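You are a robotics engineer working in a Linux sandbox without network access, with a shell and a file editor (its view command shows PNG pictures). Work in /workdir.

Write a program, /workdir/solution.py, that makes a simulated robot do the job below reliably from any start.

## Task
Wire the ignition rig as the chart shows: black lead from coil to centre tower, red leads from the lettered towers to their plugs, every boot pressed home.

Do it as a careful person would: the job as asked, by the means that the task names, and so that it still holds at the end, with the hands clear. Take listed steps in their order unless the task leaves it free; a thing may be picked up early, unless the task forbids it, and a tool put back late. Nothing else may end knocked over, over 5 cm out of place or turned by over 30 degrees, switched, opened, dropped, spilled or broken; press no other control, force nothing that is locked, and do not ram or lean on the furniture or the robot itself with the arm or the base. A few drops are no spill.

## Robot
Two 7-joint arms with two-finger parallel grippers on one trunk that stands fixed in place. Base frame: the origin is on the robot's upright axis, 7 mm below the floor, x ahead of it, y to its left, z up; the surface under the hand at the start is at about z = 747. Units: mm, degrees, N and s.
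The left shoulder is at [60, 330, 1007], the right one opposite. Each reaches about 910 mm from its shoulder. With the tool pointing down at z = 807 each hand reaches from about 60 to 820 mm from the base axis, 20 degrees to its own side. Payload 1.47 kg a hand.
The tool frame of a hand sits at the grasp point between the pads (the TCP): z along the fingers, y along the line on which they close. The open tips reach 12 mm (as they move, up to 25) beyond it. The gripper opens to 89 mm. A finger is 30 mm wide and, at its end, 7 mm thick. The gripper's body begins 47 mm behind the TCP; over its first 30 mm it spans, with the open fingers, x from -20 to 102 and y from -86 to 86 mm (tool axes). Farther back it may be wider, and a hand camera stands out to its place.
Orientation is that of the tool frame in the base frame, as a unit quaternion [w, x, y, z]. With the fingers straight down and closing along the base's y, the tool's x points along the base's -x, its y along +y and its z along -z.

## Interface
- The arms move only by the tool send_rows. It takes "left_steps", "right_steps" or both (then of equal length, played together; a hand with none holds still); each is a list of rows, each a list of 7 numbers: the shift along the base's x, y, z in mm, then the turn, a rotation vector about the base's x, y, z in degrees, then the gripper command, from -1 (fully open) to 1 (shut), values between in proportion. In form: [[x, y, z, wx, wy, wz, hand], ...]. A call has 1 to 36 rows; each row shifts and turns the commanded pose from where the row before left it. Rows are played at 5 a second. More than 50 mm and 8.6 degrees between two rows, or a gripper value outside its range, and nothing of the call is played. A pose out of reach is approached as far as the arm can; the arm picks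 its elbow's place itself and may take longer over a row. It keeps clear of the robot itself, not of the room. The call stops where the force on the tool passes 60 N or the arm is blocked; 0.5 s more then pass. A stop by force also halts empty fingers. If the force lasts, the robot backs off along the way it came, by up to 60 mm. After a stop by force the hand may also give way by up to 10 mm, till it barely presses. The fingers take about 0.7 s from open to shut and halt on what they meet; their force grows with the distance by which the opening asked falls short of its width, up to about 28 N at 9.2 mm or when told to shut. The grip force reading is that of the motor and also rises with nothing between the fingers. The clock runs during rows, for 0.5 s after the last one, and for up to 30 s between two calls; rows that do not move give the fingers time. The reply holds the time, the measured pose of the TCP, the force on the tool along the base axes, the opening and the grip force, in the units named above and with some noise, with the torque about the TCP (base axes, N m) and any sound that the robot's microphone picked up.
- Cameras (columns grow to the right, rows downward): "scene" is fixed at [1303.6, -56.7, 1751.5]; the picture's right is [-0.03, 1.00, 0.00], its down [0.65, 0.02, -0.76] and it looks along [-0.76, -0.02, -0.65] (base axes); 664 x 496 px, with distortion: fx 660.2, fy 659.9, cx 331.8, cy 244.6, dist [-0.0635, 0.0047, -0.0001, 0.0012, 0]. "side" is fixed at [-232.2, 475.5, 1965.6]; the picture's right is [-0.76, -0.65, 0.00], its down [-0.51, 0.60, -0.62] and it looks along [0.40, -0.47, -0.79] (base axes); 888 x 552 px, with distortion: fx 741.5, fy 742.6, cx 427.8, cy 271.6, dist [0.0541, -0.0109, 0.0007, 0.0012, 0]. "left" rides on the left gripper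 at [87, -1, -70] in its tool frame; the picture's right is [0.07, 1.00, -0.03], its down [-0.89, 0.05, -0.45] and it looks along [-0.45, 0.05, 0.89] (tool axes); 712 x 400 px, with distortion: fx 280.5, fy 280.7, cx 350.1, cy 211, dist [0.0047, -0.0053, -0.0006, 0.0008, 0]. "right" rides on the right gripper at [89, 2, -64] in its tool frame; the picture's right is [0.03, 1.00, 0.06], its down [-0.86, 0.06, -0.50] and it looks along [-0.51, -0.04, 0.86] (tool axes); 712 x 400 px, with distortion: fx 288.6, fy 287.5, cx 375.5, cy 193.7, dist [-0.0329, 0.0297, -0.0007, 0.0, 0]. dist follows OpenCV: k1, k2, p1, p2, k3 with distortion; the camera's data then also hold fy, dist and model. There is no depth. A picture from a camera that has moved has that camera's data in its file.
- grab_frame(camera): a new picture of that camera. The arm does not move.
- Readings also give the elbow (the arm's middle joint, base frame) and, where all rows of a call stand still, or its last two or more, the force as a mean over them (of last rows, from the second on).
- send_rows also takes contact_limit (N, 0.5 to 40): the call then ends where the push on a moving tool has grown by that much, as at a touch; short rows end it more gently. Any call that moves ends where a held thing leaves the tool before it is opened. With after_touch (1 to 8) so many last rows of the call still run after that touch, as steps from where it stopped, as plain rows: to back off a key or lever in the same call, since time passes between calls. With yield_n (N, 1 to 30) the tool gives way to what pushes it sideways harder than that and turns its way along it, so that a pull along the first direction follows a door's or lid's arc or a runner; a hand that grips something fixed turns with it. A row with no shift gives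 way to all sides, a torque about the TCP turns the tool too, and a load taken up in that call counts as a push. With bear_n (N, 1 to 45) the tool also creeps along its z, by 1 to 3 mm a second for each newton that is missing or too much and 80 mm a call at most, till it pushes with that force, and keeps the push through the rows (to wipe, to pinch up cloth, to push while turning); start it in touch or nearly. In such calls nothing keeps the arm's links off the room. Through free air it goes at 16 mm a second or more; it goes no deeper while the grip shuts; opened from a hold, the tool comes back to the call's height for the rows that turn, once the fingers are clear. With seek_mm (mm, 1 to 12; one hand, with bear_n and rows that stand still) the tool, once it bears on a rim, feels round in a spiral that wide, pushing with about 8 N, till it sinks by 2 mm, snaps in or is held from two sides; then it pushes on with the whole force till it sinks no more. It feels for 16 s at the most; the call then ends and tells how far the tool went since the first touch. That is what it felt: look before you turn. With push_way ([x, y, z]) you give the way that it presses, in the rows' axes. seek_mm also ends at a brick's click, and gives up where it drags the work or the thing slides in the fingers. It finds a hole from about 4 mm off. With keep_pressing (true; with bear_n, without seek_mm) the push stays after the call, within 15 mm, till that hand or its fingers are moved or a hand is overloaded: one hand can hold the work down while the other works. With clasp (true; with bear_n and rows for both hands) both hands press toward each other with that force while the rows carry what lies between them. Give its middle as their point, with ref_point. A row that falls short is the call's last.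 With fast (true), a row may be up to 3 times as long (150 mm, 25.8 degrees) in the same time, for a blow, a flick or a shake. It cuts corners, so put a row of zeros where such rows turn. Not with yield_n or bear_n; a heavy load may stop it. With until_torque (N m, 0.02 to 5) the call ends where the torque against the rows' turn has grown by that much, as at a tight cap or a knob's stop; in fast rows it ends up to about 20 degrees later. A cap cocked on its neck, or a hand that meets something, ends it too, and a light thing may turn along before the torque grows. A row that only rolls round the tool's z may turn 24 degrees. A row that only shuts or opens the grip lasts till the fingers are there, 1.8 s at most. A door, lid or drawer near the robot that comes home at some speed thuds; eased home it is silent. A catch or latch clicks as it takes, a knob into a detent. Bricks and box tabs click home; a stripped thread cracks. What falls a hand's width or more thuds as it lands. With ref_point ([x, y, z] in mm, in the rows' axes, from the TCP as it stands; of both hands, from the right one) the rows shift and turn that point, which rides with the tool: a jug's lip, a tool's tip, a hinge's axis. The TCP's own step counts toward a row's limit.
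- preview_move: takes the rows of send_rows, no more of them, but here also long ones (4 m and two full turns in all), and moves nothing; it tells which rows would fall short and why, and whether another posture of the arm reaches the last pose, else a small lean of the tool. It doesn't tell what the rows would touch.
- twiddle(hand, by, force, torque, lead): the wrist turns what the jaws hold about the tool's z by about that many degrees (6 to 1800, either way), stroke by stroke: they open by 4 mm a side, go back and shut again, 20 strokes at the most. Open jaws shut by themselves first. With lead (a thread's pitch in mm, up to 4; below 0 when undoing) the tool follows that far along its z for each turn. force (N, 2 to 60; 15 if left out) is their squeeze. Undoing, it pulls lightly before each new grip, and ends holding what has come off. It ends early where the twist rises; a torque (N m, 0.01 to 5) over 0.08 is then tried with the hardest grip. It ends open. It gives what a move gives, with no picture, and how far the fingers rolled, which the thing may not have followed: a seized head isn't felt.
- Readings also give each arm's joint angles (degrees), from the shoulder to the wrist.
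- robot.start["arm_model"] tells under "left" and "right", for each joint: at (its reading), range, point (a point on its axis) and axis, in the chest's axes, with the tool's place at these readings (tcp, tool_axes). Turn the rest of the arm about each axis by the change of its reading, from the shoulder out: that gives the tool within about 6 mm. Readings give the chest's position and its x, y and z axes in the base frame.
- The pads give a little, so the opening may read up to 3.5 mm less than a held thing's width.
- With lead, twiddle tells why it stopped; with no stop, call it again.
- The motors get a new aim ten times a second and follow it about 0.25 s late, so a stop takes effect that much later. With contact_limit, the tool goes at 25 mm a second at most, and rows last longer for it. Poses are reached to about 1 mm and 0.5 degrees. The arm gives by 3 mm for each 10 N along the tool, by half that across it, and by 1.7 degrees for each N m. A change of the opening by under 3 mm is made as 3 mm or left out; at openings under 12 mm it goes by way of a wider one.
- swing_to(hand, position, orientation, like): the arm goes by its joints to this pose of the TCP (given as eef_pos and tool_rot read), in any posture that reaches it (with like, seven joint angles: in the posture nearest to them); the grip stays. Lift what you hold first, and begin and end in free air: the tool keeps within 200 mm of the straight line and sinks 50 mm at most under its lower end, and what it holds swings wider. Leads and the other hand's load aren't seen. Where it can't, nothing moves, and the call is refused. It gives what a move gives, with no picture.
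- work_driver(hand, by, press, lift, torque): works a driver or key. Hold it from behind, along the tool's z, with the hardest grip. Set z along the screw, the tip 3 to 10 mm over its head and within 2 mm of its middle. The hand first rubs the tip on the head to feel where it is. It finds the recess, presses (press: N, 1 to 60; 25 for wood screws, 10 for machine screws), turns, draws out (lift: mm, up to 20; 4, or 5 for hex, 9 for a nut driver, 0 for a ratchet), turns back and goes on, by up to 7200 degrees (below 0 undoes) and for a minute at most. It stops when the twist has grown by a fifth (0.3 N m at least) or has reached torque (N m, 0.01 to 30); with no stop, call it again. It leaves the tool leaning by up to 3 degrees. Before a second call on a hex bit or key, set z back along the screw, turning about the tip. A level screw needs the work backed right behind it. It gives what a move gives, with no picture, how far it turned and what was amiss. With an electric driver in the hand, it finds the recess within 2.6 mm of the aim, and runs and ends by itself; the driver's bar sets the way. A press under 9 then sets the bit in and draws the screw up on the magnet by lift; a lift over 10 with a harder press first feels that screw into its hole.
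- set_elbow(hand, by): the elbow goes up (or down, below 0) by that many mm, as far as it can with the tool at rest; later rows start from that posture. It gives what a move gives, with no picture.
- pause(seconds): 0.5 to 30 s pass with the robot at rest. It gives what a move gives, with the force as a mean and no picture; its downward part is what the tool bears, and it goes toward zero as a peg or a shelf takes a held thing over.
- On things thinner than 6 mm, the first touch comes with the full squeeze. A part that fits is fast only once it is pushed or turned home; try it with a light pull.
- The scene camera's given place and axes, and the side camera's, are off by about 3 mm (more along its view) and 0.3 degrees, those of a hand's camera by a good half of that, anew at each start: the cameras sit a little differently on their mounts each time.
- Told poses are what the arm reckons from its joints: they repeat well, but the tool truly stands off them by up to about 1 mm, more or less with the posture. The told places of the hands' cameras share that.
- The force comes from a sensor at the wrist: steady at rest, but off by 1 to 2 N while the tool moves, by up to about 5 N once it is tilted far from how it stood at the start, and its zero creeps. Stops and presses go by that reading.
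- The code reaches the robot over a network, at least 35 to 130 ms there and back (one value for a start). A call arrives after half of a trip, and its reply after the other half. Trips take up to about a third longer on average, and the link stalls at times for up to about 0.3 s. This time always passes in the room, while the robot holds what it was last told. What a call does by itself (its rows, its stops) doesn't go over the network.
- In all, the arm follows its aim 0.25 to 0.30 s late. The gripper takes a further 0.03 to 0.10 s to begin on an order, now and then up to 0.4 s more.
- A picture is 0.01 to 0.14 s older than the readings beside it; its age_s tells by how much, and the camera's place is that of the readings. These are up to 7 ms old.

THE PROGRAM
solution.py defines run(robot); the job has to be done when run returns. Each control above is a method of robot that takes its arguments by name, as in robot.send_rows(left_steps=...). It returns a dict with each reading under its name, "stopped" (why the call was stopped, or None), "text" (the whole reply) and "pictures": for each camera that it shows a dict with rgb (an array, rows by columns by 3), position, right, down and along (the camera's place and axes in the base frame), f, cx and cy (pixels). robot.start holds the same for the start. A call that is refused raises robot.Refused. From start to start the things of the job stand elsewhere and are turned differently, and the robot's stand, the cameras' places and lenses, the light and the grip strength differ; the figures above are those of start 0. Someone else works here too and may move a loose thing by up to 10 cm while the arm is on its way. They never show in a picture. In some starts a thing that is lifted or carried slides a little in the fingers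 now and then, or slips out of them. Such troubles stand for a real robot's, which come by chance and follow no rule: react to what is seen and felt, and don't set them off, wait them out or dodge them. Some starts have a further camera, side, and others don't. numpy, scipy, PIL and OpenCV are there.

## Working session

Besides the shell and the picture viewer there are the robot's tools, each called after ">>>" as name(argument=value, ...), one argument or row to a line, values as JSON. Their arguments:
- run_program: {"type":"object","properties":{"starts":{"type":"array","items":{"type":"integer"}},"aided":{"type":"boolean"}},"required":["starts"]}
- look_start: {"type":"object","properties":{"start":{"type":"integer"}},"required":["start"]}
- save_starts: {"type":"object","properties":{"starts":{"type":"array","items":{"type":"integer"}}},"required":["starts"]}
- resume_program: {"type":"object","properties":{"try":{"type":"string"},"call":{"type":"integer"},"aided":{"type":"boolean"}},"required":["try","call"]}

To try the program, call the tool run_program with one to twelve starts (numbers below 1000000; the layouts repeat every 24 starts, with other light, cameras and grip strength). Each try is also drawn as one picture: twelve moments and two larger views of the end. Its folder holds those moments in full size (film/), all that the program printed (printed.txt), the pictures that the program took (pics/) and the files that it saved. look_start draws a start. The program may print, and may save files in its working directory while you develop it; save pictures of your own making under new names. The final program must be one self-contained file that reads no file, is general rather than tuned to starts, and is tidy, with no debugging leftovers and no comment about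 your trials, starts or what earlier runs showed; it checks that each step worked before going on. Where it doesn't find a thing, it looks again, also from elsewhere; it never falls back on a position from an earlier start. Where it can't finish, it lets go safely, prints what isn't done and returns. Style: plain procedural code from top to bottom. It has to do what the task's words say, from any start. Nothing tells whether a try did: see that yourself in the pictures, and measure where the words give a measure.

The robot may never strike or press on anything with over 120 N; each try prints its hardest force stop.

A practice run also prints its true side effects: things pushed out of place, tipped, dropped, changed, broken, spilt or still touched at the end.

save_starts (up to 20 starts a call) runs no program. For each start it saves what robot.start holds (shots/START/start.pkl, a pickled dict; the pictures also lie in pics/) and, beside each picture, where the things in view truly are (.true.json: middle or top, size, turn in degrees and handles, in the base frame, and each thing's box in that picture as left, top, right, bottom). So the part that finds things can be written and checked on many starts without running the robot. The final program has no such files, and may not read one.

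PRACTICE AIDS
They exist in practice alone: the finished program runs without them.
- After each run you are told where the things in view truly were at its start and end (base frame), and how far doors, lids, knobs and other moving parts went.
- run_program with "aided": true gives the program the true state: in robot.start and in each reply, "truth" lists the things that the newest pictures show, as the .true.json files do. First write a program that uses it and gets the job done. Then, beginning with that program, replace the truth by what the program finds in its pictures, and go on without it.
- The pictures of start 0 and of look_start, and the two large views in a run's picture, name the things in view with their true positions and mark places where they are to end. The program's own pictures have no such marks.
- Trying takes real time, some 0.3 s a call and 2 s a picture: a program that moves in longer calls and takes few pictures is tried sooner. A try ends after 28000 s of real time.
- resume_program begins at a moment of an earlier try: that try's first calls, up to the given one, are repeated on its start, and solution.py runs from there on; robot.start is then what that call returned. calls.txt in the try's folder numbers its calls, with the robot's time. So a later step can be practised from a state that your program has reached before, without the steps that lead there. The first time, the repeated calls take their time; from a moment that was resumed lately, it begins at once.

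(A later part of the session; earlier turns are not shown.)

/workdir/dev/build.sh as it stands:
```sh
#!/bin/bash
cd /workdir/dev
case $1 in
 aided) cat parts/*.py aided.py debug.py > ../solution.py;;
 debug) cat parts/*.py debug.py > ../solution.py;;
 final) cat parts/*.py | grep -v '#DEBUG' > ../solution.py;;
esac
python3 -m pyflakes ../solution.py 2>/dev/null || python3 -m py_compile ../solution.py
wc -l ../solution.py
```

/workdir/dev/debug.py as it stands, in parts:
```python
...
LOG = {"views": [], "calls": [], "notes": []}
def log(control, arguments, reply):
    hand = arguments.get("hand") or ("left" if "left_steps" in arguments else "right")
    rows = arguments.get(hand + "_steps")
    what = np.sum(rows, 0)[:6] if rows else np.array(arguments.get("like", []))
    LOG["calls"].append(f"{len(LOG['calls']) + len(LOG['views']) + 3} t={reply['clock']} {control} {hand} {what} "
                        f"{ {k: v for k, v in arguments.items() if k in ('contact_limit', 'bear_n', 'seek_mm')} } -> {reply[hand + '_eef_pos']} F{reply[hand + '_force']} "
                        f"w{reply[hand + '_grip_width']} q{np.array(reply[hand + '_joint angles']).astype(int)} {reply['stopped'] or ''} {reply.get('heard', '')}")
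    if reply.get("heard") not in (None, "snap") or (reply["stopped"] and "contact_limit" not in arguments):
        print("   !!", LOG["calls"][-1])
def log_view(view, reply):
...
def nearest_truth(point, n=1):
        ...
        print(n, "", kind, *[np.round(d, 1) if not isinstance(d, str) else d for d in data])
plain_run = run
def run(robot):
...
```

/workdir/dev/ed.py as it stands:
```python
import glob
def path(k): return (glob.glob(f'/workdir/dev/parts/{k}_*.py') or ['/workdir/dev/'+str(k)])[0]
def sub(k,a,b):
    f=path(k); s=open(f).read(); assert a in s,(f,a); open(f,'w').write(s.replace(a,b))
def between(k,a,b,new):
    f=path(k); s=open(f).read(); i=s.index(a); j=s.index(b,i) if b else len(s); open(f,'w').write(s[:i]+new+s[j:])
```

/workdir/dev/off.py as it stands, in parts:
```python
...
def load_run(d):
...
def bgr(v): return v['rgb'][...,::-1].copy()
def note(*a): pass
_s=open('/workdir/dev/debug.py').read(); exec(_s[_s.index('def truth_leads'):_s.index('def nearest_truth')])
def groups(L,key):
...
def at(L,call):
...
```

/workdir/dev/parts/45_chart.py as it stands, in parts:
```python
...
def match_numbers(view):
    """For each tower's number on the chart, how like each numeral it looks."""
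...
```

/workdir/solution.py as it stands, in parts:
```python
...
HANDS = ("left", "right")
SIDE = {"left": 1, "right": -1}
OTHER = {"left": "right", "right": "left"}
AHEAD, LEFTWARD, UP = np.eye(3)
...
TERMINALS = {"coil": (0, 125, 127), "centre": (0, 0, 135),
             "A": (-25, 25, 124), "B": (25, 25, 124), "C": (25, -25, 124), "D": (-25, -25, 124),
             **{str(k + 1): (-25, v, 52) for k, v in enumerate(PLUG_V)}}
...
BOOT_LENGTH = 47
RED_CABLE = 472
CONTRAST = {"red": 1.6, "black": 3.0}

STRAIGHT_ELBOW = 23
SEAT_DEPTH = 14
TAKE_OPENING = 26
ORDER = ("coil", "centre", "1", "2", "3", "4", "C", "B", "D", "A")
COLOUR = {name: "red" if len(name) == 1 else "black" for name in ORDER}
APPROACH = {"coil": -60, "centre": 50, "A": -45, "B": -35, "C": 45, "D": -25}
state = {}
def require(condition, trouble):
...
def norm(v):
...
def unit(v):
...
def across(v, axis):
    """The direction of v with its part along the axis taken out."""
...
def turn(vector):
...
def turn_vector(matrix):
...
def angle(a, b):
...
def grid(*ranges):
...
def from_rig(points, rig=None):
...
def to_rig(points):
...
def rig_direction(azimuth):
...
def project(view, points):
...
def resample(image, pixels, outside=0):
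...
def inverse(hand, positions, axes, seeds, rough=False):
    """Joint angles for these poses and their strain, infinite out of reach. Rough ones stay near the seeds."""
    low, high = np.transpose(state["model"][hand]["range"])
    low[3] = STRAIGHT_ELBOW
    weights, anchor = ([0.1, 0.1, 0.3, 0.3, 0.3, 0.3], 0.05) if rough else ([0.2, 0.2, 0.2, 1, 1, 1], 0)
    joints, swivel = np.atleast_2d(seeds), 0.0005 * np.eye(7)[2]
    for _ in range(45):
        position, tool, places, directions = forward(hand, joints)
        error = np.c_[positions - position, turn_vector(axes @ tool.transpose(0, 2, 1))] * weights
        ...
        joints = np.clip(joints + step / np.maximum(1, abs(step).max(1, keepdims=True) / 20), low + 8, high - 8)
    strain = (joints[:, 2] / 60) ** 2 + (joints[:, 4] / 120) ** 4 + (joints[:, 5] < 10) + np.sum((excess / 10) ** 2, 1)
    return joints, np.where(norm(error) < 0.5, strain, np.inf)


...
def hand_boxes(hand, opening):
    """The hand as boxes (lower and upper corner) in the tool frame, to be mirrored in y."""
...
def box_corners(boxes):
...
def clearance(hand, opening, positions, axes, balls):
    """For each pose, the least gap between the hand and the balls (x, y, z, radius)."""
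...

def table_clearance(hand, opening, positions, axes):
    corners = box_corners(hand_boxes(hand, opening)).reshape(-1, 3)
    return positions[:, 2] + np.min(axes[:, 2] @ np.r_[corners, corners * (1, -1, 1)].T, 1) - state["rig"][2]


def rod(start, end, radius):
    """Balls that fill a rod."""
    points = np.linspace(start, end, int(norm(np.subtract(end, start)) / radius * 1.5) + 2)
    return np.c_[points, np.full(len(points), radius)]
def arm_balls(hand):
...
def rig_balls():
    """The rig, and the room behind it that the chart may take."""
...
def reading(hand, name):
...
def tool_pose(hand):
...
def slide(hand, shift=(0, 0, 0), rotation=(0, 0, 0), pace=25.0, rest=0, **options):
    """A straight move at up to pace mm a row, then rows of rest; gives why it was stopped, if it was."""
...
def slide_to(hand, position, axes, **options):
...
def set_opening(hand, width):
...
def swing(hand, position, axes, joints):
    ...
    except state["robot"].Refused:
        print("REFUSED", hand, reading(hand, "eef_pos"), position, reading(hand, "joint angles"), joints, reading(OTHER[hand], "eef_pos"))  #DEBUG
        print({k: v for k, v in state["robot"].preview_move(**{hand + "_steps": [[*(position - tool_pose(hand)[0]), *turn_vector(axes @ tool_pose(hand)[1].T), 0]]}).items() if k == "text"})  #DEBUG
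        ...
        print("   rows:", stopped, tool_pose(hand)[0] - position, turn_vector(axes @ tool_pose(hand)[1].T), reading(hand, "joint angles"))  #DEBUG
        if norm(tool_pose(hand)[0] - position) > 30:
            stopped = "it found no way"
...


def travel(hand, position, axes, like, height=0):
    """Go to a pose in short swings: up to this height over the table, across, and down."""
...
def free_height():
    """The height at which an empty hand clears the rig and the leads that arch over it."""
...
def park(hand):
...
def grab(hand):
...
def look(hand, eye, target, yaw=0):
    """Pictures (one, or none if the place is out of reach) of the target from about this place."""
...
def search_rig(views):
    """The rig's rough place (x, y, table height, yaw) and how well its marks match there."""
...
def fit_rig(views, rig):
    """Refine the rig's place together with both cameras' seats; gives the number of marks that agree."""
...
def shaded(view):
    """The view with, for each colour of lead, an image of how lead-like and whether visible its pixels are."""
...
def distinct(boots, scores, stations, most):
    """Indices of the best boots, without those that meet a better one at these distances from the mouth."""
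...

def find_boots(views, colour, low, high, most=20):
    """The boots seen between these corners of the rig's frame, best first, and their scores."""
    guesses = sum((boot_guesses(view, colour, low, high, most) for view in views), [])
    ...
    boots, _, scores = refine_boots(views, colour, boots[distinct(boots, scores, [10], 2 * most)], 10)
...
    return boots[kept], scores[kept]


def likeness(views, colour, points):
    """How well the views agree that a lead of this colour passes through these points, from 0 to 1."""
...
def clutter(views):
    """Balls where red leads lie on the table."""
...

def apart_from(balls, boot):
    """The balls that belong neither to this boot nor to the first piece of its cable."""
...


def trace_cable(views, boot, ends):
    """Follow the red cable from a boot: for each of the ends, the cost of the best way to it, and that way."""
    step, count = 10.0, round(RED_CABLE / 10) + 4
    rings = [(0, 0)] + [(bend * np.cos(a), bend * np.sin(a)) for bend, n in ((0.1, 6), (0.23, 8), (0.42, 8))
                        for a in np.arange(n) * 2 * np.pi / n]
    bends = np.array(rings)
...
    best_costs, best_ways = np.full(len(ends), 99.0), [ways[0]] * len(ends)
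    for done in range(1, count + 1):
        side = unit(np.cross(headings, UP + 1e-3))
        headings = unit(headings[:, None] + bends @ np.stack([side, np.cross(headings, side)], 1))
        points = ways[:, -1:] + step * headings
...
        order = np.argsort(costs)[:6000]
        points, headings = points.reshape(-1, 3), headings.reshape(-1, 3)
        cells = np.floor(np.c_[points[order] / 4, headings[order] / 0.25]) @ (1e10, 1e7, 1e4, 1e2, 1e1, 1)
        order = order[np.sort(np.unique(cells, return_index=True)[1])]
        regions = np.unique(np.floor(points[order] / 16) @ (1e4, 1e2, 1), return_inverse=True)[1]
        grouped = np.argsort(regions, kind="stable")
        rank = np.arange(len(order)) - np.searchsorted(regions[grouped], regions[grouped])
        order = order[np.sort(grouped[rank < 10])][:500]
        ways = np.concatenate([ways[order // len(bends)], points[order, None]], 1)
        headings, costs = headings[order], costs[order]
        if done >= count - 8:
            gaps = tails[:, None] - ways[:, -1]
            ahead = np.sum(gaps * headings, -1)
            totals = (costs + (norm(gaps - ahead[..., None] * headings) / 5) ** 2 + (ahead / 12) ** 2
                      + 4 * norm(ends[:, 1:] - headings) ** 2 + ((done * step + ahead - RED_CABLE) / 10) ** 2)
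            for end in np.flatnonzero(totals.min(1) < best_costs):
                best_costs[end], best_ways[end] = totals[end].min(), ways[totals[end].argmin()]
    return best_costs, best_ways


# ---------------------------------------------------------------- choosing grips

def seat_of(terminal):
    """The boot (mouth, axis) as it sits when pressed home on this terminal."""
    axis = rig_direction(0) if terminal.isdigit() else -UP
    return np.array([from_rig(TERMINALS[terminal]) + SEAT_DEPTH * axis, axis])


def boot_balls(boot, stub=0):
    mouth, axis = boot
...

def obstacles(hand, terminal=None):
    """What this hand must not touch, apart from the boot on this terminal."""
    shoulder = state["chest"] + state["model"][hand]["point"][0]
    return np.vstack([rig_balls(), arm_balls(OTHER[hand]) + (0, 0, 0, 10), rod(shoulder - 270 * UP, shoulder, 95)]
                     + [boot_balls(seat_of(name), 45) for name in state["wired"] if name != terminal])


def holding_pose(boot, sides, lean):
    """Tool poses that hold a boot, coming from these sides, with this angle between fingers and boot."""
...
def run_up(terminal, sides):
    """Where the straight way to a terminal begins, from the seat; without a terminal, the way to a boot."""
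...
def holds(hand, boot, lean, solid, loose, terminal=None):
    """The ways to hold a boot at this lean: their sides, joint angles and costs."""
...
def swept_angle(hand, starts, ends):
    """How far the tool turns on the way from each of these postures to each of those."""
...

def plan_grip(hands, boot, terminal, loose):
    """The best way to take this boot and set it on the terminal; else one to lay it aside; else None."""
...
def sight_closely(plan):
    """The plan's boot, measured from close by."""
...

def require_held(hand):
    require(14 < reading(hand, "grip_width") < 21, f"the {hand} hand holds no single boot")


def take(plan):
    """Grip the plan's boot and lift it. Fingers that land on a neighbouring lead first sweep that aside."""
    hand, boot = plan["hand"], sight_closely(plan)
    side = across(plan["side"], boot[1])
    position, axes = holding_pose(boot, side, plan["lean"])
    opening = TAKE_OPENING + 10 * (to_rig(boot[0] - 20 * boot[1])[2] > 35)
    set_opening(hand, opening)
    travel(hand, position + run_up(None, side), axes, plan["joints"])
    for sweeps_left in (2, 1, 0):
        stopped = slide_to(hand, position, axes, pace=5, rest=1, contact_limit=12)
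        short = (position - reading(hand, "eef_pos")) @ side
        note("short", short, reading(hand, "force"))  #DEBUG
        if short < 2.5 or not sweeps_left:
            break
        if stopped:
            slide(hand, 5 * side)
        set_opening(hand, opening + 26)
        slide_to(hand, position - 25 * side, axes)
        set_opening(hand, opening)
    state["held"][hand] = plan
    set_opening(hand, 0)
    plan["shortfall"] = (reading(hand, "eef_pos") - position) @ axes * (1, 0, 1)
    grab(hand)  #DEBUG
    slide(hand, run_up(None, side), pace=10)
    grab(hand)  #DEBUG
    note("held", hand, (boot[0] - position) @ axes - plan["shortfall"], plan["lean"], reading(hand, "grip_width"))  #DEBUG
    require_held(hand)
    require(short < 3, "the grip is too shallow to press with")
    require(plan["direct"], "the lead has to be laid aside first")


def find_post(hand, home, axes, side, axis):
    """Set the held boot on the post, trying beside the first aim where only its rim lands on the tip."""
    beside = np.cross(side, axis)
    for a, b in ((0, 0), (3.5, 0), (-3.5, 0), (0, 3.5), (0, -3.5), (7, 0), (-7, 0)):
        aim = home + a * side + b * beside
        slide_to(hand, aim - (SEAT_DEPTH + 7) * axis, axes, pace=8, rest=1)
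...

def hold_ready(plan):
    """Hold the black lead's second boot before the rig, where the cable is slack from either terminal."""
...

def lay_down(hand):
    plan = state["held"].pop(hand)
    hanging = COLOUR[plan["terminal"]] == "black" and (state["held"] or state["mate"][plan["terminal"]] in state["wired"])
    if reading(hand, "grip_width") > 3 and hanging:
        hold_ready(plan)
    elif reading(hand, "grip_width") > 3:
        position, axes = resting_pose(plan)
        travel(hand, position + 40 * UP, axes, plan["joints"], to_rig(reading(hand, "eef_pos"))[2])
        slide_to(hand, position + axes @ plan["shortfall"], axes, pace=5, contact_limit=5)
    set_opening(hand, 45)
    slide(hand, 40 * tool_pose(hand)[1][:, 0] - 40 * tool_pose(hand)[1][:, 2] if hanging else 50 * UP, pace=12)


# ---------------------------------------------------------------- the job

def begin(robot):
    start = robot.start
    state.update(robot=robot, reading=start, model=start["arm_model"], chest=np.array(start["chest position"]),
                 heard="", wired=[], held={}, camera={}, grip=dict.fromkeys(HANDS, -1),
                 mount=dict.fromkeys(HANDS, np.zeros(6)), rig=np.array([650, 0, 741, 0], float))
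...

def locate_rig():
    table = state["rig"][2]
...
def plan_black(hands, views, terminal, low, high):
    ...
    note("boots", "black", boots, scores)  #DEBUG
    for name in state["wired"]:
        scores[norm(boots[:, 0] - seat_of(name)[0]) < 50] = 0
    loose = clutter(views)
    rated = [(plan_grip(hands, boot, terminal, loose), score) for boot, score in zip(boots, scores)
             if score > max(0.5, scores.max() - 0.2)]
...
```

```bash
cd /workdir/dev && python3 - <<'E'
from ed import *
sub(30,'''    strain = (joints[:, 2] / 60) ** 2 + (joints[:, 4] / 120) ** 4 + (joints[:, 5] < 10) + np.sum((excess / 10) ** 2, 1)
''','''    strain = (np.sum((joints[:, [2, 4]] / (45, 120)) ** 4, 1) + 2 * (joints[:, 5] < 10) + np.sum((excess / 10) ** 2, 1))
''')
between(30,'def table_clearance','def rod','''def table_clearance(hand, opening, positions, axes):
    """For each pose, the hand's least height over the table or the rig's plate."""
    corners = box_corners(hand_boxes(hand, opening)).reshape(-1, 3)
    u, v, z = to_rig(positions[:, None] + np.r_[corners, corners * (1, -1, 1)] @ axes.swapaxes(1, 2)).T
    return np.min(z - 6 * ((abs(u) < 67) & (v > -352) & (v < 187)), 0)


''')
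# open-ended trace
between(50,'def trace_cable',None,'''def trace_cable(views, boot, ends):
    """Follow the red cable from a boot by a beam search.

    Gives the cost of the best way to each of the ends, those ways, and the way as far as it is plainly seen.
    """
    count = round(RED_CABLE / TRACE_STEP) + 4
    bends = np.array([(0, 0)] + [(bend * np.cos(a), bend * np.sin(a)) for bend, n in ((0.1, 6), (0.23, 8), (0.42, 8))
                                 for a in np.arange(n) * 2 * np.pi / n])
    tails = ends[:, 0] - BOOT_LENGTH * ends[:, 1]
    ways, headings, costs = (boot[0] - BOOT_LENGTH * boot[1])[None, None], -boot[1:], np.zeros(1)
    best_costs, best_ways, plain = np.full(len(ends), 99.0), [ways[0]] * len(ends), ways[0]
    for done in range(1, count + 1):
        side = unit(np.cross(headings, UP + 1e-3))
        headings = unit(headings[:, None] + bends @ np.stack([side, np.cross(headings, side)], 1))
        points = ways[:, -1:] + TRACE_STEP * headings
        costs = (costs[:, None] + 1 - likeness(views, "red", points) + 4 * norm(bends) ** 2).ravel()
        order = np.argsort(costs)[:6000]
        points, headings = points.reshape(-1, 3), headings.reshape(-1, 3)
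        cells = np.floor(np.c_[points[order] / 4, headings[order] / 0.25]) @ (1e10, 1e7, 1e4, 1e2, 1e1, 1)
        order = order[np.sort(np.unique(cells, return_index=True)[1])]
        regions = np.unique(np.floor(points[order] / 16) @ (1e4, 1e2, 1), return_inverse=True)[1]
        grouped = np.argsort(regions, kind="stable")
        rank = np.arange(len(order)) - np.searchsorted(regions[grouped], regions[grouped])
        order = order[np.sort(grouped[rank < 10])][:500]
        ways = np.concatenate([ways[order // len(bends)], points[order, None]], 1)
        headings, costs = headings[order], costs[order]
        if done < count - 8:
            plain = ways[0] if costs[0] < 4 + 0.3 * done else plain
            continue
        gaps = tails[:, None] - ways[:, -1]
        ahead = np.sum(gaps * headings, -1)
        totals = (costs + (norm(gaps - ahead[..., None] * headings) / 5) ** 2 + (ahead / 12) ** 2
                  + 4 * norm(ends[:, 1:] - headings) ** 2 + ((done * TRACE_STEP + ahead - RED_CABLE) / 10) ** 2)
        for end in np.flatnonzero(totals.min(1) < best_costs):
            best_costs[end], best_ways[end] = totals[end].min(), ways[totals[end].argmin()]
    return best_costs, best_ways, plain


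def looks_seated(views, terminal):
    """Whether every view that shows the terminal shows a lead all along the place of its boot."""
    mouth, axis = seat_of(terminal)
    points, least = mouth - np.arange(10, 50, 5)[None, :, None] * axis, 1
    for view in views:
        pixels = project(view, points)
        cue = resample(np.maximum(view["red"], view[COLOUR[terminal]]), pixels)[..., 0]
        least = np.minimum(least, np.where(resample(view["hidden"], pixels, 1), 1, cue))
    note("seated", terminal, least.mean())  #DEBUG
    return least.mean() > 0.55


''')
sub(10,'RED_CABLE = 472\n','RED_CABLE = 472\nTRACE_STEP = 10\n')
sub(10,'STRAIGHT_ELBOW = 23\n','TABLE_EDGE = -340\nATTEMPTS = 7\nSTRAIGHT_ELBOW = 23\n')
sub(60,'''    return np.vstack([rig_balls(), arm_balls(OTHER[hand]) + (0, 0, 0, 10), rod(shoulder - 270 * UP, shoulder, 95)]
                     + [boot_balls(seat_of(name), 45) for name in state["wired"] if name != terminal])
''','''    parts = [rig_balls(), arm_balls(OTHER[hand]) + (0, 0, 0, 10), rod(shoulder - 270 * UP, shoulder, 95)]
    for mouth, axis in (seat_of(name) for name in state["wired"] if name != terminal):
        parts += [rod(mouth - 7 * axis, mouth - 32 * axis, 9.5), rod(mouth - 40 * axis, mouth - 92 * axis, 5)]
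    return np.vstack(parts)
''')
between(60,'def boot_balls','def obstacles','')
between(60,'def plan_grip',None,'''def plan_grips(hands, boot, terminal, loose, extra=0.0, beyond=0):
    """Ways to take this boot, either direct to the terminal or only to lay it aside, each with its cost.

    With beyond, the "boot" is a piece of cable that far from the lead's end.
    """
    plans, loose = [], apart_from(loose, boot, beyond)
    extra += 9 * sum(norm(boot[0] - tried) < 15 for tried in state["tried"])
    liked = -UP if terminal.isdigit() else rig_direction(APPROACH[terminal])
    leans = {85: 0, 70: 1, 55: 4} if terminal.isdigit() or beyond else {45: 0, 55: 0.5, 68: 2, 85: 99}
    for hand, lean in itertools.product(hands, leans):
        solid = obstacles(hand)
        sides, joints, costs = holds(hand, boot, lean, solid, loose)
        if not len(costs):
            continue
        plan = {"hand": hand, "lean": lean, "boot": boot, "terminal": terminal, "loose": loose, "beyond": beyond}
        i = costs.argmin()
        plans.append({**plan, "cost": costs[i] + extra + 15, "side": sides[i], "joints": joints[i], "direct": False})
        if beyond:
            continue
        end_sides, end_joints, end_costs = holds(hand, seat_of(terminal), lean, solid, loose[:0], terminal)
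        if len(end_costs):
            total = (costs[:, None] + end_costs + (angle(end_sides, liked) / 30) ** 2 + leans[lean] + extra
                     + (swept_angle(hand, joints, end_joints) / 130) ** 2)
            i, j = np.unravel_index(total.argmin(), total.shape)
            plans.append({**plan, "cost": total[i, j], "side": sides[i], "joints": joints[i], "direct": True,
                          "end side": end_sides[j], "end joints": end_joints[j]})
    return plans


def plan_drags(way, terminal, loose):
    """Ways to move a lead's far end by its cable, for when the boot is unseen or hard to reach."""
    u, _, z = to_rig(way).T
    handy = np.flatnonzero((u > TABLE_EDGE) & (u < -85) & (z > -10) & (z < 110))
    plans = []
    for index in handy[handy >= 20][::-4][:4]:
        place, heading = way[index], unit(way[index] - way[index - 3])
        piece = np.array([np.maximum(place - 4 * UP, (-np.inf, -np.inf, state["rig"][2] + 8)), heading])
        beyond = RED_CABLE + BOOT_LENGTH - TRACE_STEP * index
        plans += plan_grips(HANDS, piece, terminal, loose, 2 + beyond / 60, beyond)
    return plans


def resting_places(plan):
    """Places and headings, in the rig's frame, where the held part of a lead could lie within easy reach."""
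    mate = state["mate"][plan["terminal"]]
    if mate.isdigit() and mate in state["wired"]:
        radii, bends = grid(range(90, 250, 8), np.radians(range(70, 125, 5))).reshape(-1, 2).T
        headings = np.c_[-np.cos(bends), np.sin(bends), 0 * bends]
        straights = RED_CABLE + BOOT_LENGTH - 10 - plan["beyond"] - radii * bends
        places = (TERMINALS[mate] - 35 * AHEAD + radii[:, None] * np.c_[-np.sin(bends), 1 - np.cos(bends), 0 * bends]
                  + straights[:, None] * headings)
        return places[straights > -30], headings[straights > -30]
    black = COLOUR[mate] == "black"
    spots = range(240, 340, 15) if black else range(-330 if mate in state["wired"] else -440, -240, 15)
    places = grid(range(-300, -130, 10), spots, [0]).reshape(-1, 3)
    headings = np.tile(LEFTWARD if black else -LEFTWARD, (len(places), 1))
    return places - plan["beyond"] * headings, headings


def resting_pose(plan):
    """The tool pose that lays the held lead down nearby, with its boot clear of the other leads."""
    places, headings = resting_places(plan)
    places[:, 2] = 9
    u, v, _ = (places + plan["beyond"] * headings).T
    astray = abs(u - np.clip(u, TABLE_EDGE + 40, np.where(v > 260, -70, -140)))
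    places, headings = from_rig(places), headings @ turn(state["rig"][3] * UP).T
    bodies = places[:, None] + (plan["beyond"] - np.arange(0, 61, 10))[:, None] * headings[:, None]
    room = np.minimum(cKDTree(plan["loose"][:, :2]).query(bodies[..., :2])[0].min(1), 40)
    positions, axes = holding_pose((places, headings), -UP, plan["lean"])
    strain = inverse(plan["hand"], positions, axes, np.tile(plan["joints"], (len(axes), 1)))[1]
    best = np.argmin(astray - room + norm(places - plan["boot"][0]) / 12 + 3 * np.minimum(strain, 100))
    return positions[best], axes[best]


''')
between(50,'def apart_from','def trace_cable','''def apart_from(balls, boot, beyond):
    """The balls that belong neither to this boot nor to the cable next to it."""
    behind = np.clip((boot[0] - balls[:, :3]) @ boot[1], -50 if beyond else 8, 90)
    offsets = (balls[:, :3] - boot[0] + behind[:, None] * boot[1])[:, :2]
    return balls[norm(offsets) > np.interp(behind, (8, 12, 35, 50, 90), (15, 11, 11, 7, 12))]


''')
between(70,'def require_held','def find_post','''def require_held(hand):
    least, most = (3, 11) if state["held"][hand]["beyond"] else (14, 21)
    require(least < reading(hand, "grip_width") < most, f"the {hand} hand holds no single lead")


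def take(plan):
    """Grip the plan's boot and lift it. Fingers that land on a neighbouring lead first sweep that aside."""
    note("plan", plan)  #DEBUG
    state["tried"].append(plan["boot"][0])
    hand, boot = plan["hand"], plan["boot"] if plan["beyond"] else sight_closely(plan)
    side = across(plan["side"], boot[1])
    position, axes = holding_pose(boot, side, plan["lean"])
    opening = TAKE_OPENING + 10 * (to_rig(boot[0] - 20 * boot[1])[2] > 35)
    set_opening(hand, opening)
    travel(hand, position + run_up(None, side), axes, plan["joints"], free_height() if plan["beyond"] else 0)
    roomy = clearance(hand, opening + 26, [position], [axes], obstacles(hand))[0] > 3
    for sweeps_left in (2, 1, 0) if roomy else (0,):
        stopped = slide_to(hand, position, axes, pace=5, rest=1, contact_limit=12)
        short = (position - reading(hand, "eef_pos")) @ side
        note("short", short, reading(hand, "force"))  #DEBUG
        if short < 2.5 or not sweeps_left:
            break
        grab(hand)  #DEBUG
        if stopped:
            slide(hand, 5 * side)
        set_opening(hand, opening + 26)
        slide_to(hand, position - 25 * side, axes)
        set_opening(hand, opening)
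    set_opening(hand, 0)
    plan["shortfall"] = (reading(hand, "eef_pos") - position) @ axes * (1, 0, 1)
    state["held"][hand] = plan
    slide(hand, run_up(None, side), pace=10)
    grab(hand)  #DEBUG
    note("held", hand, (boot[0] - position) @ axes - plan["shortfall"], plan["lean"], reading(hand, "grip_width"))  #DEBUG
    require_held(hand)
    require(plan["direct"], "the lead has to be laid aside first")
    require(short < 3, "the grip is too shallow to press with")


''')
between(70,'def find_post','def hold_ready','''def snapped():
    return state["heard"].rfind("snap") > state["heard"].rfind("pop")


def find_post(hand, home, axes, side, axis):
    """Set the held boot on the post, trying beside the first aim where only its rim lands on the tip."""
    beside = np.cross(side, axis)
    for a, b in ((0, 0), (3.5, 0), (-3.5, 0), (0, 3.5), (0, -3.5), (7, 0), (-7, 0)):
        aim = home + a * side + b * beside
        slide_to(hand, aim - (SEAT_DEPTH + 7) * axis, axes, pace=8, rest=1)
        require_held(hand)
        slide_to(hand, aim, axes, pace=2.5, contact_limit=7)
        depth = SEAT_DEPTH + (reading(hand, "eef_pos") - home) @ axis
        note("depth", a, b, depth, (reading(hand, "eef_pos") - aim) @ side, (reading(hand, "eef_pos") - aim) @ beside)  #DEBUG
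        if depth > 4 or snapped():
            return True
        slide(hand, -6 * axis)
    return False


def press_home(hand, home, axes, axis, unloaded):
    """Push in short steps, keeping the boot straight, till it snaps; then ease off."""
    for _ in range(14):
        (position, tool), force = tool_pose(hand), reading(hand, "force") - unloaded
        note("push", (position - home) @ axis, -force @ axis)  #DEBUG
        if snapped() or -force @ axis > 46 or (position - home) @ axis > 7:
            break
        slide(hand, 2.5 * axis + 0.2 * (force - axis * (force @ axis)), turn_vector(axes @ tool.T), rest=2)
    for _ in range(3):
        force = reading(hand, "force") - unloaded
        if norm(force) > 5:
            slide(hand, 0.35 * force, pace=5, rest=2)
    note("relaxed", (reading(hand, "eef_pos") - home) @ axis, reading(hand, "force") - unloaded, state["heard"])  #DEBUG


def seat_boot(plan):
    hand, terminal, side = plan["hand"], plan["terminal"], plan["end side"]
    axis = seat_of(terminal)[1]
    home, axes = holding_pose(seat_of(terminal), side, plan["lean"])
    home = home + axes @ plan["shortfall"]
    entry, hover = home + run_up(terminal, side), home - (SEAT_DEPTH + 12) * axis
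    require_held(hand)
    travel(hand, entry, axes, plan["end joints"], to_rig(entry)[2])
    slide_to(hand, hover, axes, pace=12, rest=2)
    grab(hand)  #DEBUG
    note("held", hand, (seat_of(terminal)[0] - home) @ axes, plan["lean"], reading(hand, "grip_width"))  #DEBUG
    unloaded = reading(hand, "force")
    state["heard"] = state["heard"].replace("snap", "")
    if find_post(hand, home, axes, side, axis):
        press_home(hand, home, axes, axis, unloaded)
    if not snapped():
        grab(hand)  #DEBUG
        for position in (hover, entry):
            slide_to(hand, position, axes, pace=12)
        raise RuntimeError("the boot did not snap home")
    set_opening(hand, reading(hand, "grip_width") + 7)
    state["wired"].append(terminal)
    del state["held"][hand]
    slide(hand, -20 * side - 10 * axes[:, 2], pace=8)
    slide(hand, -30 * side - 70 * axes[:, 2], pace=15)


''')
between(70,'def lay_down',None,'''def lay_down(hand):
    """Let go of what this hand holds: on the table, or in the air if the black lead's other end is fixed."""
    plan = state["held"].pop(hand)
    hanging = COLOUR[plan["terminal"]] == "black" and (state["held"] or state["mate"][plan["terminal"]] in state["wired"])
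    try:
        if reading(hand, "grip_width") > 3 and hanging:
            hold_ready(plan)
        elif reading(hand, "grip_width") > 3:
            position, axes = resting_pose(plan)
            height = max(to_rig(reading(hand, "eef_pos"))[2], 80 + plan["beyond"] / 4)
            travel(hand, position + 40 * UP, axes, plan["joints"], height)
            slide_to(hand, position + axes @ plan["shortfall"], axes, pace=5, contact_limit=5)
    except RuntimeError as trouble:
        print(f"Laying the lead down: {trouble}.")
    set_opening(hand, 40)
    slide(hand, 40 * UP - 30 * tool_pose(hand)[1][:, 2], pace=12)


''')
between(80,'def locate_rig',None,'''def locate_rig(attempt):
    """Find the rig in pictures from above, then measure it and the cameras' seats from close by."""
    table, (x, y) = 741, ((630, 0), (540, 70), (700, -60))[attempt % 3]
    state["rig"] = np.array([650, 0, table, 0], float)
    views = []
    for hand, eye_y in (("left", y + 40), ("right", y - 300), ("right", y - 80)):
        park(OTHER[hand])
        views += look(hand, np.array([x, eye_y, table + 390]), np.array([x - 60, 0.7 * eye_y, table]))
    require(views, "the table can't be seen")
    rig, score = search_rig(views)
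    require(score > 0.3, "the rig is not in sight")
    state["rig"] = rig
    for hand in ("right", "left"):
        park(OTHER[hand])
        for eye, target, yaw in (((-20, -200, 300), (10, -170, 70), -40), ((-150, -60, 290), (0, -60, 80), 0),
                                 ((0, 10, 300), (0, -30, 90), 40), ((-10, -20, 300), (0, -40, 90), -45)):
            views += look(hand, from_rig(eye), from_rig(target), rig[3] + yaw)
    rig, mounts, count = fit_rig(views, rig)
    note("rig", rig, score, count, mounts)  #DEBUG
    require(count > 45, "too few of the rig's marks agree")
    state.update(rig=rig, mount=mounts)


def read_chart(attempt):
    park("left")
    v = (-210, -120, -300)[attempt % 3]
    views = look("right", from_rig((-60 + 5 * attempt, v, 290)), from_rig((110, v, 70)), state["rig"][3])
    require(views, "the chart can't be seen")
    matches = match_numbers(views[0])
    towers, numbers = linear_sum_assignment(-matches)
    note("chart", numbers + 1, 100 * matches[towers, numbers])  #DEBUG
    require(np.all(matches[towers, numbers] > np.maximum(0.7, matches.max(1) - 0.02)), "the chart is not legible")
    pairs = [("coil", "centre")] + [(tower, str(number + 1)) for tower, number in zip("ABCD", numbers)]
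    state["mate"] = {a: b for pair in pairs for a, b in (pair, pair[::-1])}


def survey(hand, attempt):
    """Pictures of the rig and the table before it; each attempt takes them from other places."""
    park(OTHER[hand])
    places = [(-150, 130, -150), (-310, 210, -280), (-310, -20, -220), (-310, -170, -310), (-150, -250, -180),
              (-150, -50, -270)]
    shift, views = (0, 50, -50)[attempt % 3], []
    for u, v, aim in places[::-SIDE[hand]]:
        views += look(hand, from_rig((u, v + shift, 400)), from_rig((aim, 0.8 * v + shift, 0)), state["rig"][3])
    require(len(views) > 2, "the table can't be seen")
    return [shaded(view) for view in views]


def check_seats(views):
    """Strike off the boots that have come off again. Black ones show poorly, so a pop has to back that up."""
    doubted = [name for name in state["wired"] if COLOUR[name] == "red" or "pop" in state["heard"]]
    loose = [name for name in doubted if not looks_seated(views, name)]
    state.update(heard="", wired=[name for name in state["wired"] if name not in loose])
    require(not loose, f"the boot on {', '.join(loose)} has come off")


def cheapest(plans):
    require(plans, "no lead for it is in sight and in reach")
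    return min(plans, key=lambda plan: plan["cost"])


def plan_black(hands, views, terminal, low, high, least):
    """Plans for the black boots seen between these corners with at least this score."""
    boots, scores = find_boots(views, "black", low, high, 8)
    note("boots", "black", boots, scores)  #DEBUG
    loose, plans = clutter(views), []
    for boot, score in zip(boots, scores):
        if score > max(least, scores[0] - 0.2):
            plans += plan_grips(hands, boot, terminal, loose, 20 * (scores[0] - score))
    return plans


def plan_free_end(terminal, boots, costs, own, trace, loose):
    """Plans for the far end of a lead that is seated at one end, given every such lead's cost to every boot."""
    _, ways, plain = trace
    padded = np.c_[costs, np.full((len(costs), len(costs)), 35.0)]
    ends = linear_sum_assignment(padded)[1]
    if ends[own] >= len(boots):
        return plan_drags(plain, terminal, loose)
    matched = padded[:, ends]
    swaps = np.delete(matched[own] + matched[:, own] - matched[own, own] - matched.diagonal(), own)
    certain = swaps.min(initial=99) > 5
    plans = [plan for plan in plan_grips(HANDS, boots[ends[own]], terminal, loose) if certain or not plan["direct"]]
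    if all(plan["cost"] > 18 for plan in plans):
        plans += plan_drags(ways[ends[own]], terminal, loose)
    return plans


def plan_unused(views, terminal, boots, doubts, choices, loose):
    """Plans for an unused lead; one near the rig is liked, and more so one about to slide off the table."""
    plans = []
    for index in choices:
        costs, ways, plain = trace_cable(views, boots[index], boots)
        paired = np.min(costs + doubts) < 28
        way = ways[np.argmin(costs + doubts)] if paired else plain
        if len(way) < 25:
            continue
        u = to_rig(np.r_[boots[index, :1], way])[:, 0]
        leftward = boots[index, 1] @ rig_direction(90) > 0
        extra = doubts[index] + 5 * (not paired) + 25 * leftward + (0 if u.min() < TABLE_EDGE - 15 else -u.mean() / 14)
        found = plan_grips(HANDS if leftward else ["right"], boots[index], terminal, loose)
        if paired and not leftward and all(plan["cost"] > 18 for plan in found):
            found += plan_drags(way[::-1], terminal, loose)
        plans += [{**plan, "cost": plan["cost"] + extra} for plan in found]
    return plans


def plan_red(views, terminal):
    boots, scores = find_boots(views, "red", (-480, -540, -10), (80, 480, 130), 20)
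    boots, doubts = boots[scores > 0.42], 30 * np.maximum(0.75 - scores[scores > 0.42], 0)
    note("boots", "red", boots, scores)  #DEBUG
    anchors = [name for name in state["wired"] if state["mate"][name] not in state["wired"]]
    traces = [trace_cable(views, seat_of(name), boots) for name in anchors]
    costs = np.reshape([trace[0] for trace in traces], (len(anchors), len(boots)))
    if state["mate"][terminal] in anchors:
        note("pairs", anchors, costs + doubts, boots)  #DEBUG
        own = anchors.index(state["mate"][terminal])
        return plan_free_end(terminal, boots, costs + doubts, own, traces[own], clutter(views))
    choices = np.flatnonzero(np.all(costs > 30, 0))[:8]
    return plan_unused(views, terminal, boots, doubts, choices, clutter(views))


def hold_up(plan, place, axis):
    """Bring the held boot to this place and direction in the rig's frame, with the hand above it."""
    axis = turn(state["rig"][3] * UP) @ unit(axis)
    pose = holding_pose((from_rig(place), axis), across(-UP, axis), plan["lean"])
    travel(plan["hand"], *pose, reading(plan["hand"], "joint angles"))
    require_held(plan["hand"])


def wire_black_lead(views):
    """The short lead is taken at both ends before either is seated: the left hand holds it up for the right."""
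    first = cheapest(plan_black(["left"], views, "coil", (-420, -400, 0), (60, 400, 100), 0.5))
    take(first)
    hold_up(first, (-190, 250, 290), (0, 1, -0.3))
    for sway in (0, 0.22, -0.22):
        hold_up(first, (-200, 140, 145), (-sway, 0.5, -0.87))
        views = []
        for eye in ((-280, -190, 340), (-140, -190, 340)):
            views += map(shaded, look("right", from_rig(eye), from_rig((-190, -80, 60)), state["rig"][3] - 70))
        plans = plan_black(["right"], views, "centre", (-330, -220, 0), (-40, 100, 160), 0.65)
        if plans:
            break
    second = cheapest(plans)
    take(second)
    hold_ready(second)
    seat_boot(first)
    park("left")
    seat_boot(second)


def wire_next(attempt):
    """Look everything over and seat the next boot, if one is missing."""
    terminal = next((name for name in ORDER if name not in state["wired"]), "")
    views = survey("right" if terminal.isdigit() else "left", attempt)
    check_seats(views)
    if not terminal:
        state["done"] = True
    elif COLOUR[terminal] == "black" and state["mate"][terminal] not in state["wired"]:
        wire_black_lead(views)
    else:
        plan = cheapest(plan_red(views, terminal) if COLOUR[terminal] == "red" else
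                        plan_black(HANDS, views, terminal, (-300, -260, 0), (120, 400, 220), 0.5))
        park(OTHER[plan["hand"]])
        take(plan)
        seat_boot(plan)


def persist(step):
    """Try a step till it works, laying down what is held after each failure."""
    state["tried"] = []
    for attempt in range(ATTEMPTS):
        try:
            return step(attempt)
        except RuntimeError as trouble:
            print(f"Looking again: {trouble}.")
            for hand in reversed(list(state["held"])):
                lay_down(hand)
                withdraw(hand)
    raise RuntimeError("no attempt worked")


def withdraw(hand):
    try:
        park(hand)
    except RuntimeError as trouble:
        print(f"Withdrawing: {trouble}.")


def run(robot):
    begin(robot)
    try:
        persist(locate_rig)
        persist(read_chart)
        for _ in range(2 * len(ORDER)):
            if not state["done"]:
                persist(wire_next)
    except RuntimeError as trouble:
        print(f"Giving up: {trouble}.")
    for hand in HANDS:
        withdraw(hand)
    missing = [name for name in ORDER if name not in state["wired"]]
    print("Every boot is home." if state["done"] else f"Not done: {', '.join(missing) or 'the last check'}.")
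''')
sub(80,'heard="", wired=[], held={}, camera={},','heard="", wired=[], held={}, done=False, camera={},')
sub(50,'''    kept = distinct(boots, scores, [3, 11, 19, 27, 35], most)
''','''    for name in state["wired"]:
        scores[norm((boots - seat_of(name)).swapaxes(1, 2) @ (1, -20)) < 25] = 0
    kept = distinct(boots, scores, [3, 11, 19, 27, 35], most)
''')
sub(50,'def find_boots(views, colour, low, high, most=20):\n    """The boots seen','def find_boots(views, colour, low, high, most):\n    """The free boots seen')
between(30,'        print("REFUSED"','        if norm(tool_pose','''        print(" REFUSED", hand, reading(hand, "joint angles").astype(int), joints.astype(int), end="")  #DEBUG
        stopped = slide_to(hand, position, axes)
        print(" rows:", stopped, round(norm(tool_pose(hand)[0] - position)), reading(hand, "joint angles").astype(int), end="")  #DEBUG
''')
between('debug.py','def note(','plain_run = run','''def say(*a):
    print("", *a, end="")
def note(kind, *data):
    LOG["notes"].append((kind, len(LOG["views"]), *data))
    n = len(LOG["calls"]) + len(LOG["views"]) + 2
    if kind == "rig":
        say("rig", data[0].astype(int), round(float(data[1]), 2), data[2])
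    elif kind == "chart":
        say("chart", data[0], int(data[1].min()))
    elif kind == "boots" and data[0] == "black":
        say("bl", *[f"{s:.2f}" for s in data[2][:3]])
    elif kind == "pairs":
        anchors, costs, boots = data
        for name, c, e in zip(anchors, costs, linear_sum_assignment(np.c_[costs, np.full((4, 4), 35.)[:len(costs)]])[1]):
            l = nearest_truth(boots[e][0], 6) if e < len(boots) else None
            wrong = l and norm(l[2] - seat_of(name)[0] + 43 * seat_of(name)[1]).min() > 15
            if e >= len(boots) or wrong or c[e] > 18:
                say(f"{name}>" + (f"{c[e]:.0f}" if e < len(boots) else "none") + ("WRONG" if wrong else ""))
    elif kind == "plan":
        p = data[0]
        say(f"\\n{n}", p["terminal"], p["hand"][0] + str(p["lean"]), f"c{p['cost']:.0f}", "" if p["direct"] else f"ASIDE{p['beyond']}", to_rig(p["boot"][0]).astype(int))
    elif kind == "close":
        prior, boots, lengths, scores, same, best = data
        l = nearest_truth(boots[best][0])
        say(f"s{scores[best]:.2f}", f"m{norm(boots[best][0] - prior[0]):.0f}", f"e{norm(boots[best][0] - l[1][0]):.0f}" if l else "")
    elif kind == "held":
        p, R = tool_pose(data[0]); l = nearest_truth(p + R @ data[1])
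        text = f"w{data[3]:.0f}"
        if l:
            a = l[1][1] @ R; e = (l[1][0] - p) @ R - data[1]; s, c = np.sin(np.radians(data[2])), np.cos(np.radians(data[2]))
            text += f"({e[0] * s + e[2] * c:.0f},{e[2] * s - e[0] * c:.0f},{np.degrees(np.arctan2(a[0], a[2])) - data[2]:.0f})"
        f = norm(reading(data[0], "force"))
        say(text + (f"F{f:.0f}" if f > 4 else ""))
    elif kind == "short":
        say(f"sh{data[0]:.0f}")
    elif kind == "depth":
        say(f"d{data[2]:.0f}"); LOG["push"] = 0
    elif kind == "push":
        LOG["push"] = max(LOG["push"], data[1])
    elif kind == "relaxed":
        say(f"{LOG['push']:.0f}N@{data[0]:.0f}", data[2].replace("snap", "!"))
    elif kind == "seated" and data[1] < 0.75:
        say("seated", data[0], f"{data[1]:.2f}")
''')
sub('debug.py','print("   !!", LOG["calls"][-1])','print(" !!", LOG["calls"][-1].split()[0], control, hand, (reply["stopped"] or "")[:70], reply.get("heard", ""), end="")')
E
cat > pr.sh <<'E'
#!/bin/bash
for d in /workdir/runs/$1*; do echo -n "== ${d##*/}"; grep -v '^ *$' $d/printed.txt | grep -v '\^\^\|robot_link\|self._answer\|plain_run' | sed 's/  */ /g; s/\[ /[/g; s/-0\b/0/g; s/File "solution.py", //; s/ wired \[.*//' | if [ "$2" = all ]; then cat; else grep -Ev '^[0-9]+ [a-zA-Z0-9]+ [lr][0-9]+ c[0-9]+ \[[-0-9 ]*\] s0.[789][0-9] m[0-9] (e[0-3] )?sh-?[0-2]( w[12][0-9](\([-0-9,]*\))?| d([5-9]|1[0-3])| [12]?[0-9]N@-?[0-3] !| bl 0.[789][0-9]( -?0.[0-9]+)*)* *$'; fi | cut -c1-${3:-330}; done
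E
./build.sh debug
cat > t14.py <<'E'
from off import *
def parked():
    state['reading']=dict(state['reading'])
    for h in HANDS:
        p=np.array([330.,SIDE[h]*490,1070]); R=turn(SIDE[h]*30*UP)@turn(-12*LEFTWARD)@np.diag([1,-1,-1]); q=inverse(h,p,R,np.array([0.,0,0,110,0,80,0]))[0][0]
        state['reading'].update({h+'_eef_pos':p,h+'_tool_rot':np.roll(Rotation.from_matrix(R).as_quat(),1),h+'_joint angles':q})
if __name__=='__main__':
  L=load_run(sys.argv[1]); state['tried']=[]
  for g in groups(L,'survey'):
    if len(sys.argv)>2 and str(g[-1]['call']) not in sys.argv[2:]: continue
    g=g[-6:]; at(L,g[-1]['call']); parked(); views=[shaded(v) for v in g]; t=time.time()
    term=next((n for n in ORDER if n not in state['wired']),None)
    if not term: break
    ps=plan_red(views,term) if len(term)==1 else plan_black(['left'],views,term,(-420,-400,0),(60,400,100),0.5)
    for p in sorted(ps,key=lambda p:p['cost'])[:1 if len(sys.argv)<3 else 6]:
        print(g[-1]['call'],term,p['hand'],p['lean'],round(p['cost'],1),p['direct'],p['beyond'],to_rig(p['boot'][0]),p['joints'].astype(int),to_rig(resting_pose(p)[0]),round(time.time()-t,1))
E
python3 t14.py 011_start0 & python3 t14.py 011_start13 > /tmp/a.txt; wait; cat /tmp/a.txt
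```

```text
1339 ../solution.py
69 coil left 45 1.4 True 0 [-115.9  237.8    8.7] [ 38  26   0 117 -30  68 141] [-210.   270.7   30.3] 2.4
160 coil left 45 2.1 True 0 [-266.8  258.     8.4] [ 47  15  -6 136 -14  68 155] [-260.   225.7   30.3] 2.2
253 1 right 85 11.1 True 0 [-106.1 -207.1   11.1] [ 17   6   0 145 -12  32 129] [-190.  -331.9   28.2] 7.8
292 2 right 85 19.7 True 0 [-187.6 -245.2   10.1] [ 17  -8   0 164 -17  27 122] [-210.  -226.9   28.2] 6.5
338 3 right 85 16.7 True 0 [-148.6 -406.5   11.5] [-13  -3   0 159 -32  25 112] [-150.  -391.9   28.2] 6.9
377 4 right 55 28.9 True 0 [-303.8 -341.2    8.1] [ 16 -10  10 169 -30  54 160] [-230.  -292.4   31.1] 4.7
470 C right 85 22.0 False 299 [ -92.5 -447.9   10.4] [-24   7   0 142   3  35  17] [-185.1 -165.6   28.2] 4.4
69 coil left 45 1.4 True 0 [-114.8  270.9    8.8] [ 24  26   0 122 -50  60 145] [-140.   240.7   30.3] 2.2
157 1 right 85 9.0 True 0 [-357.5 -232.4    4.8] [  8 -24  52 171  39  32 160] [-300.  -241.9   28.2] 8.2
221 2 right 70 23.9 True 0 [ -70.1 -349.5    8.1] [ 12   8  -2 147 -66  25 156] [-140.  -326.4   30.6] 7.2
265 2 right 85 12.4 True 0 [-143.2 -348.9    7.2] [  9   1   0 153 -15  27 119] [-140.  -331.9   28.2] 5.6
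356 3 right 70 30.6 True 0 [-229.5 -433.7    7.1] [ 10 -13  -4 169 -43  35 136] [-210.  -401.4   30.6] 6.6
```

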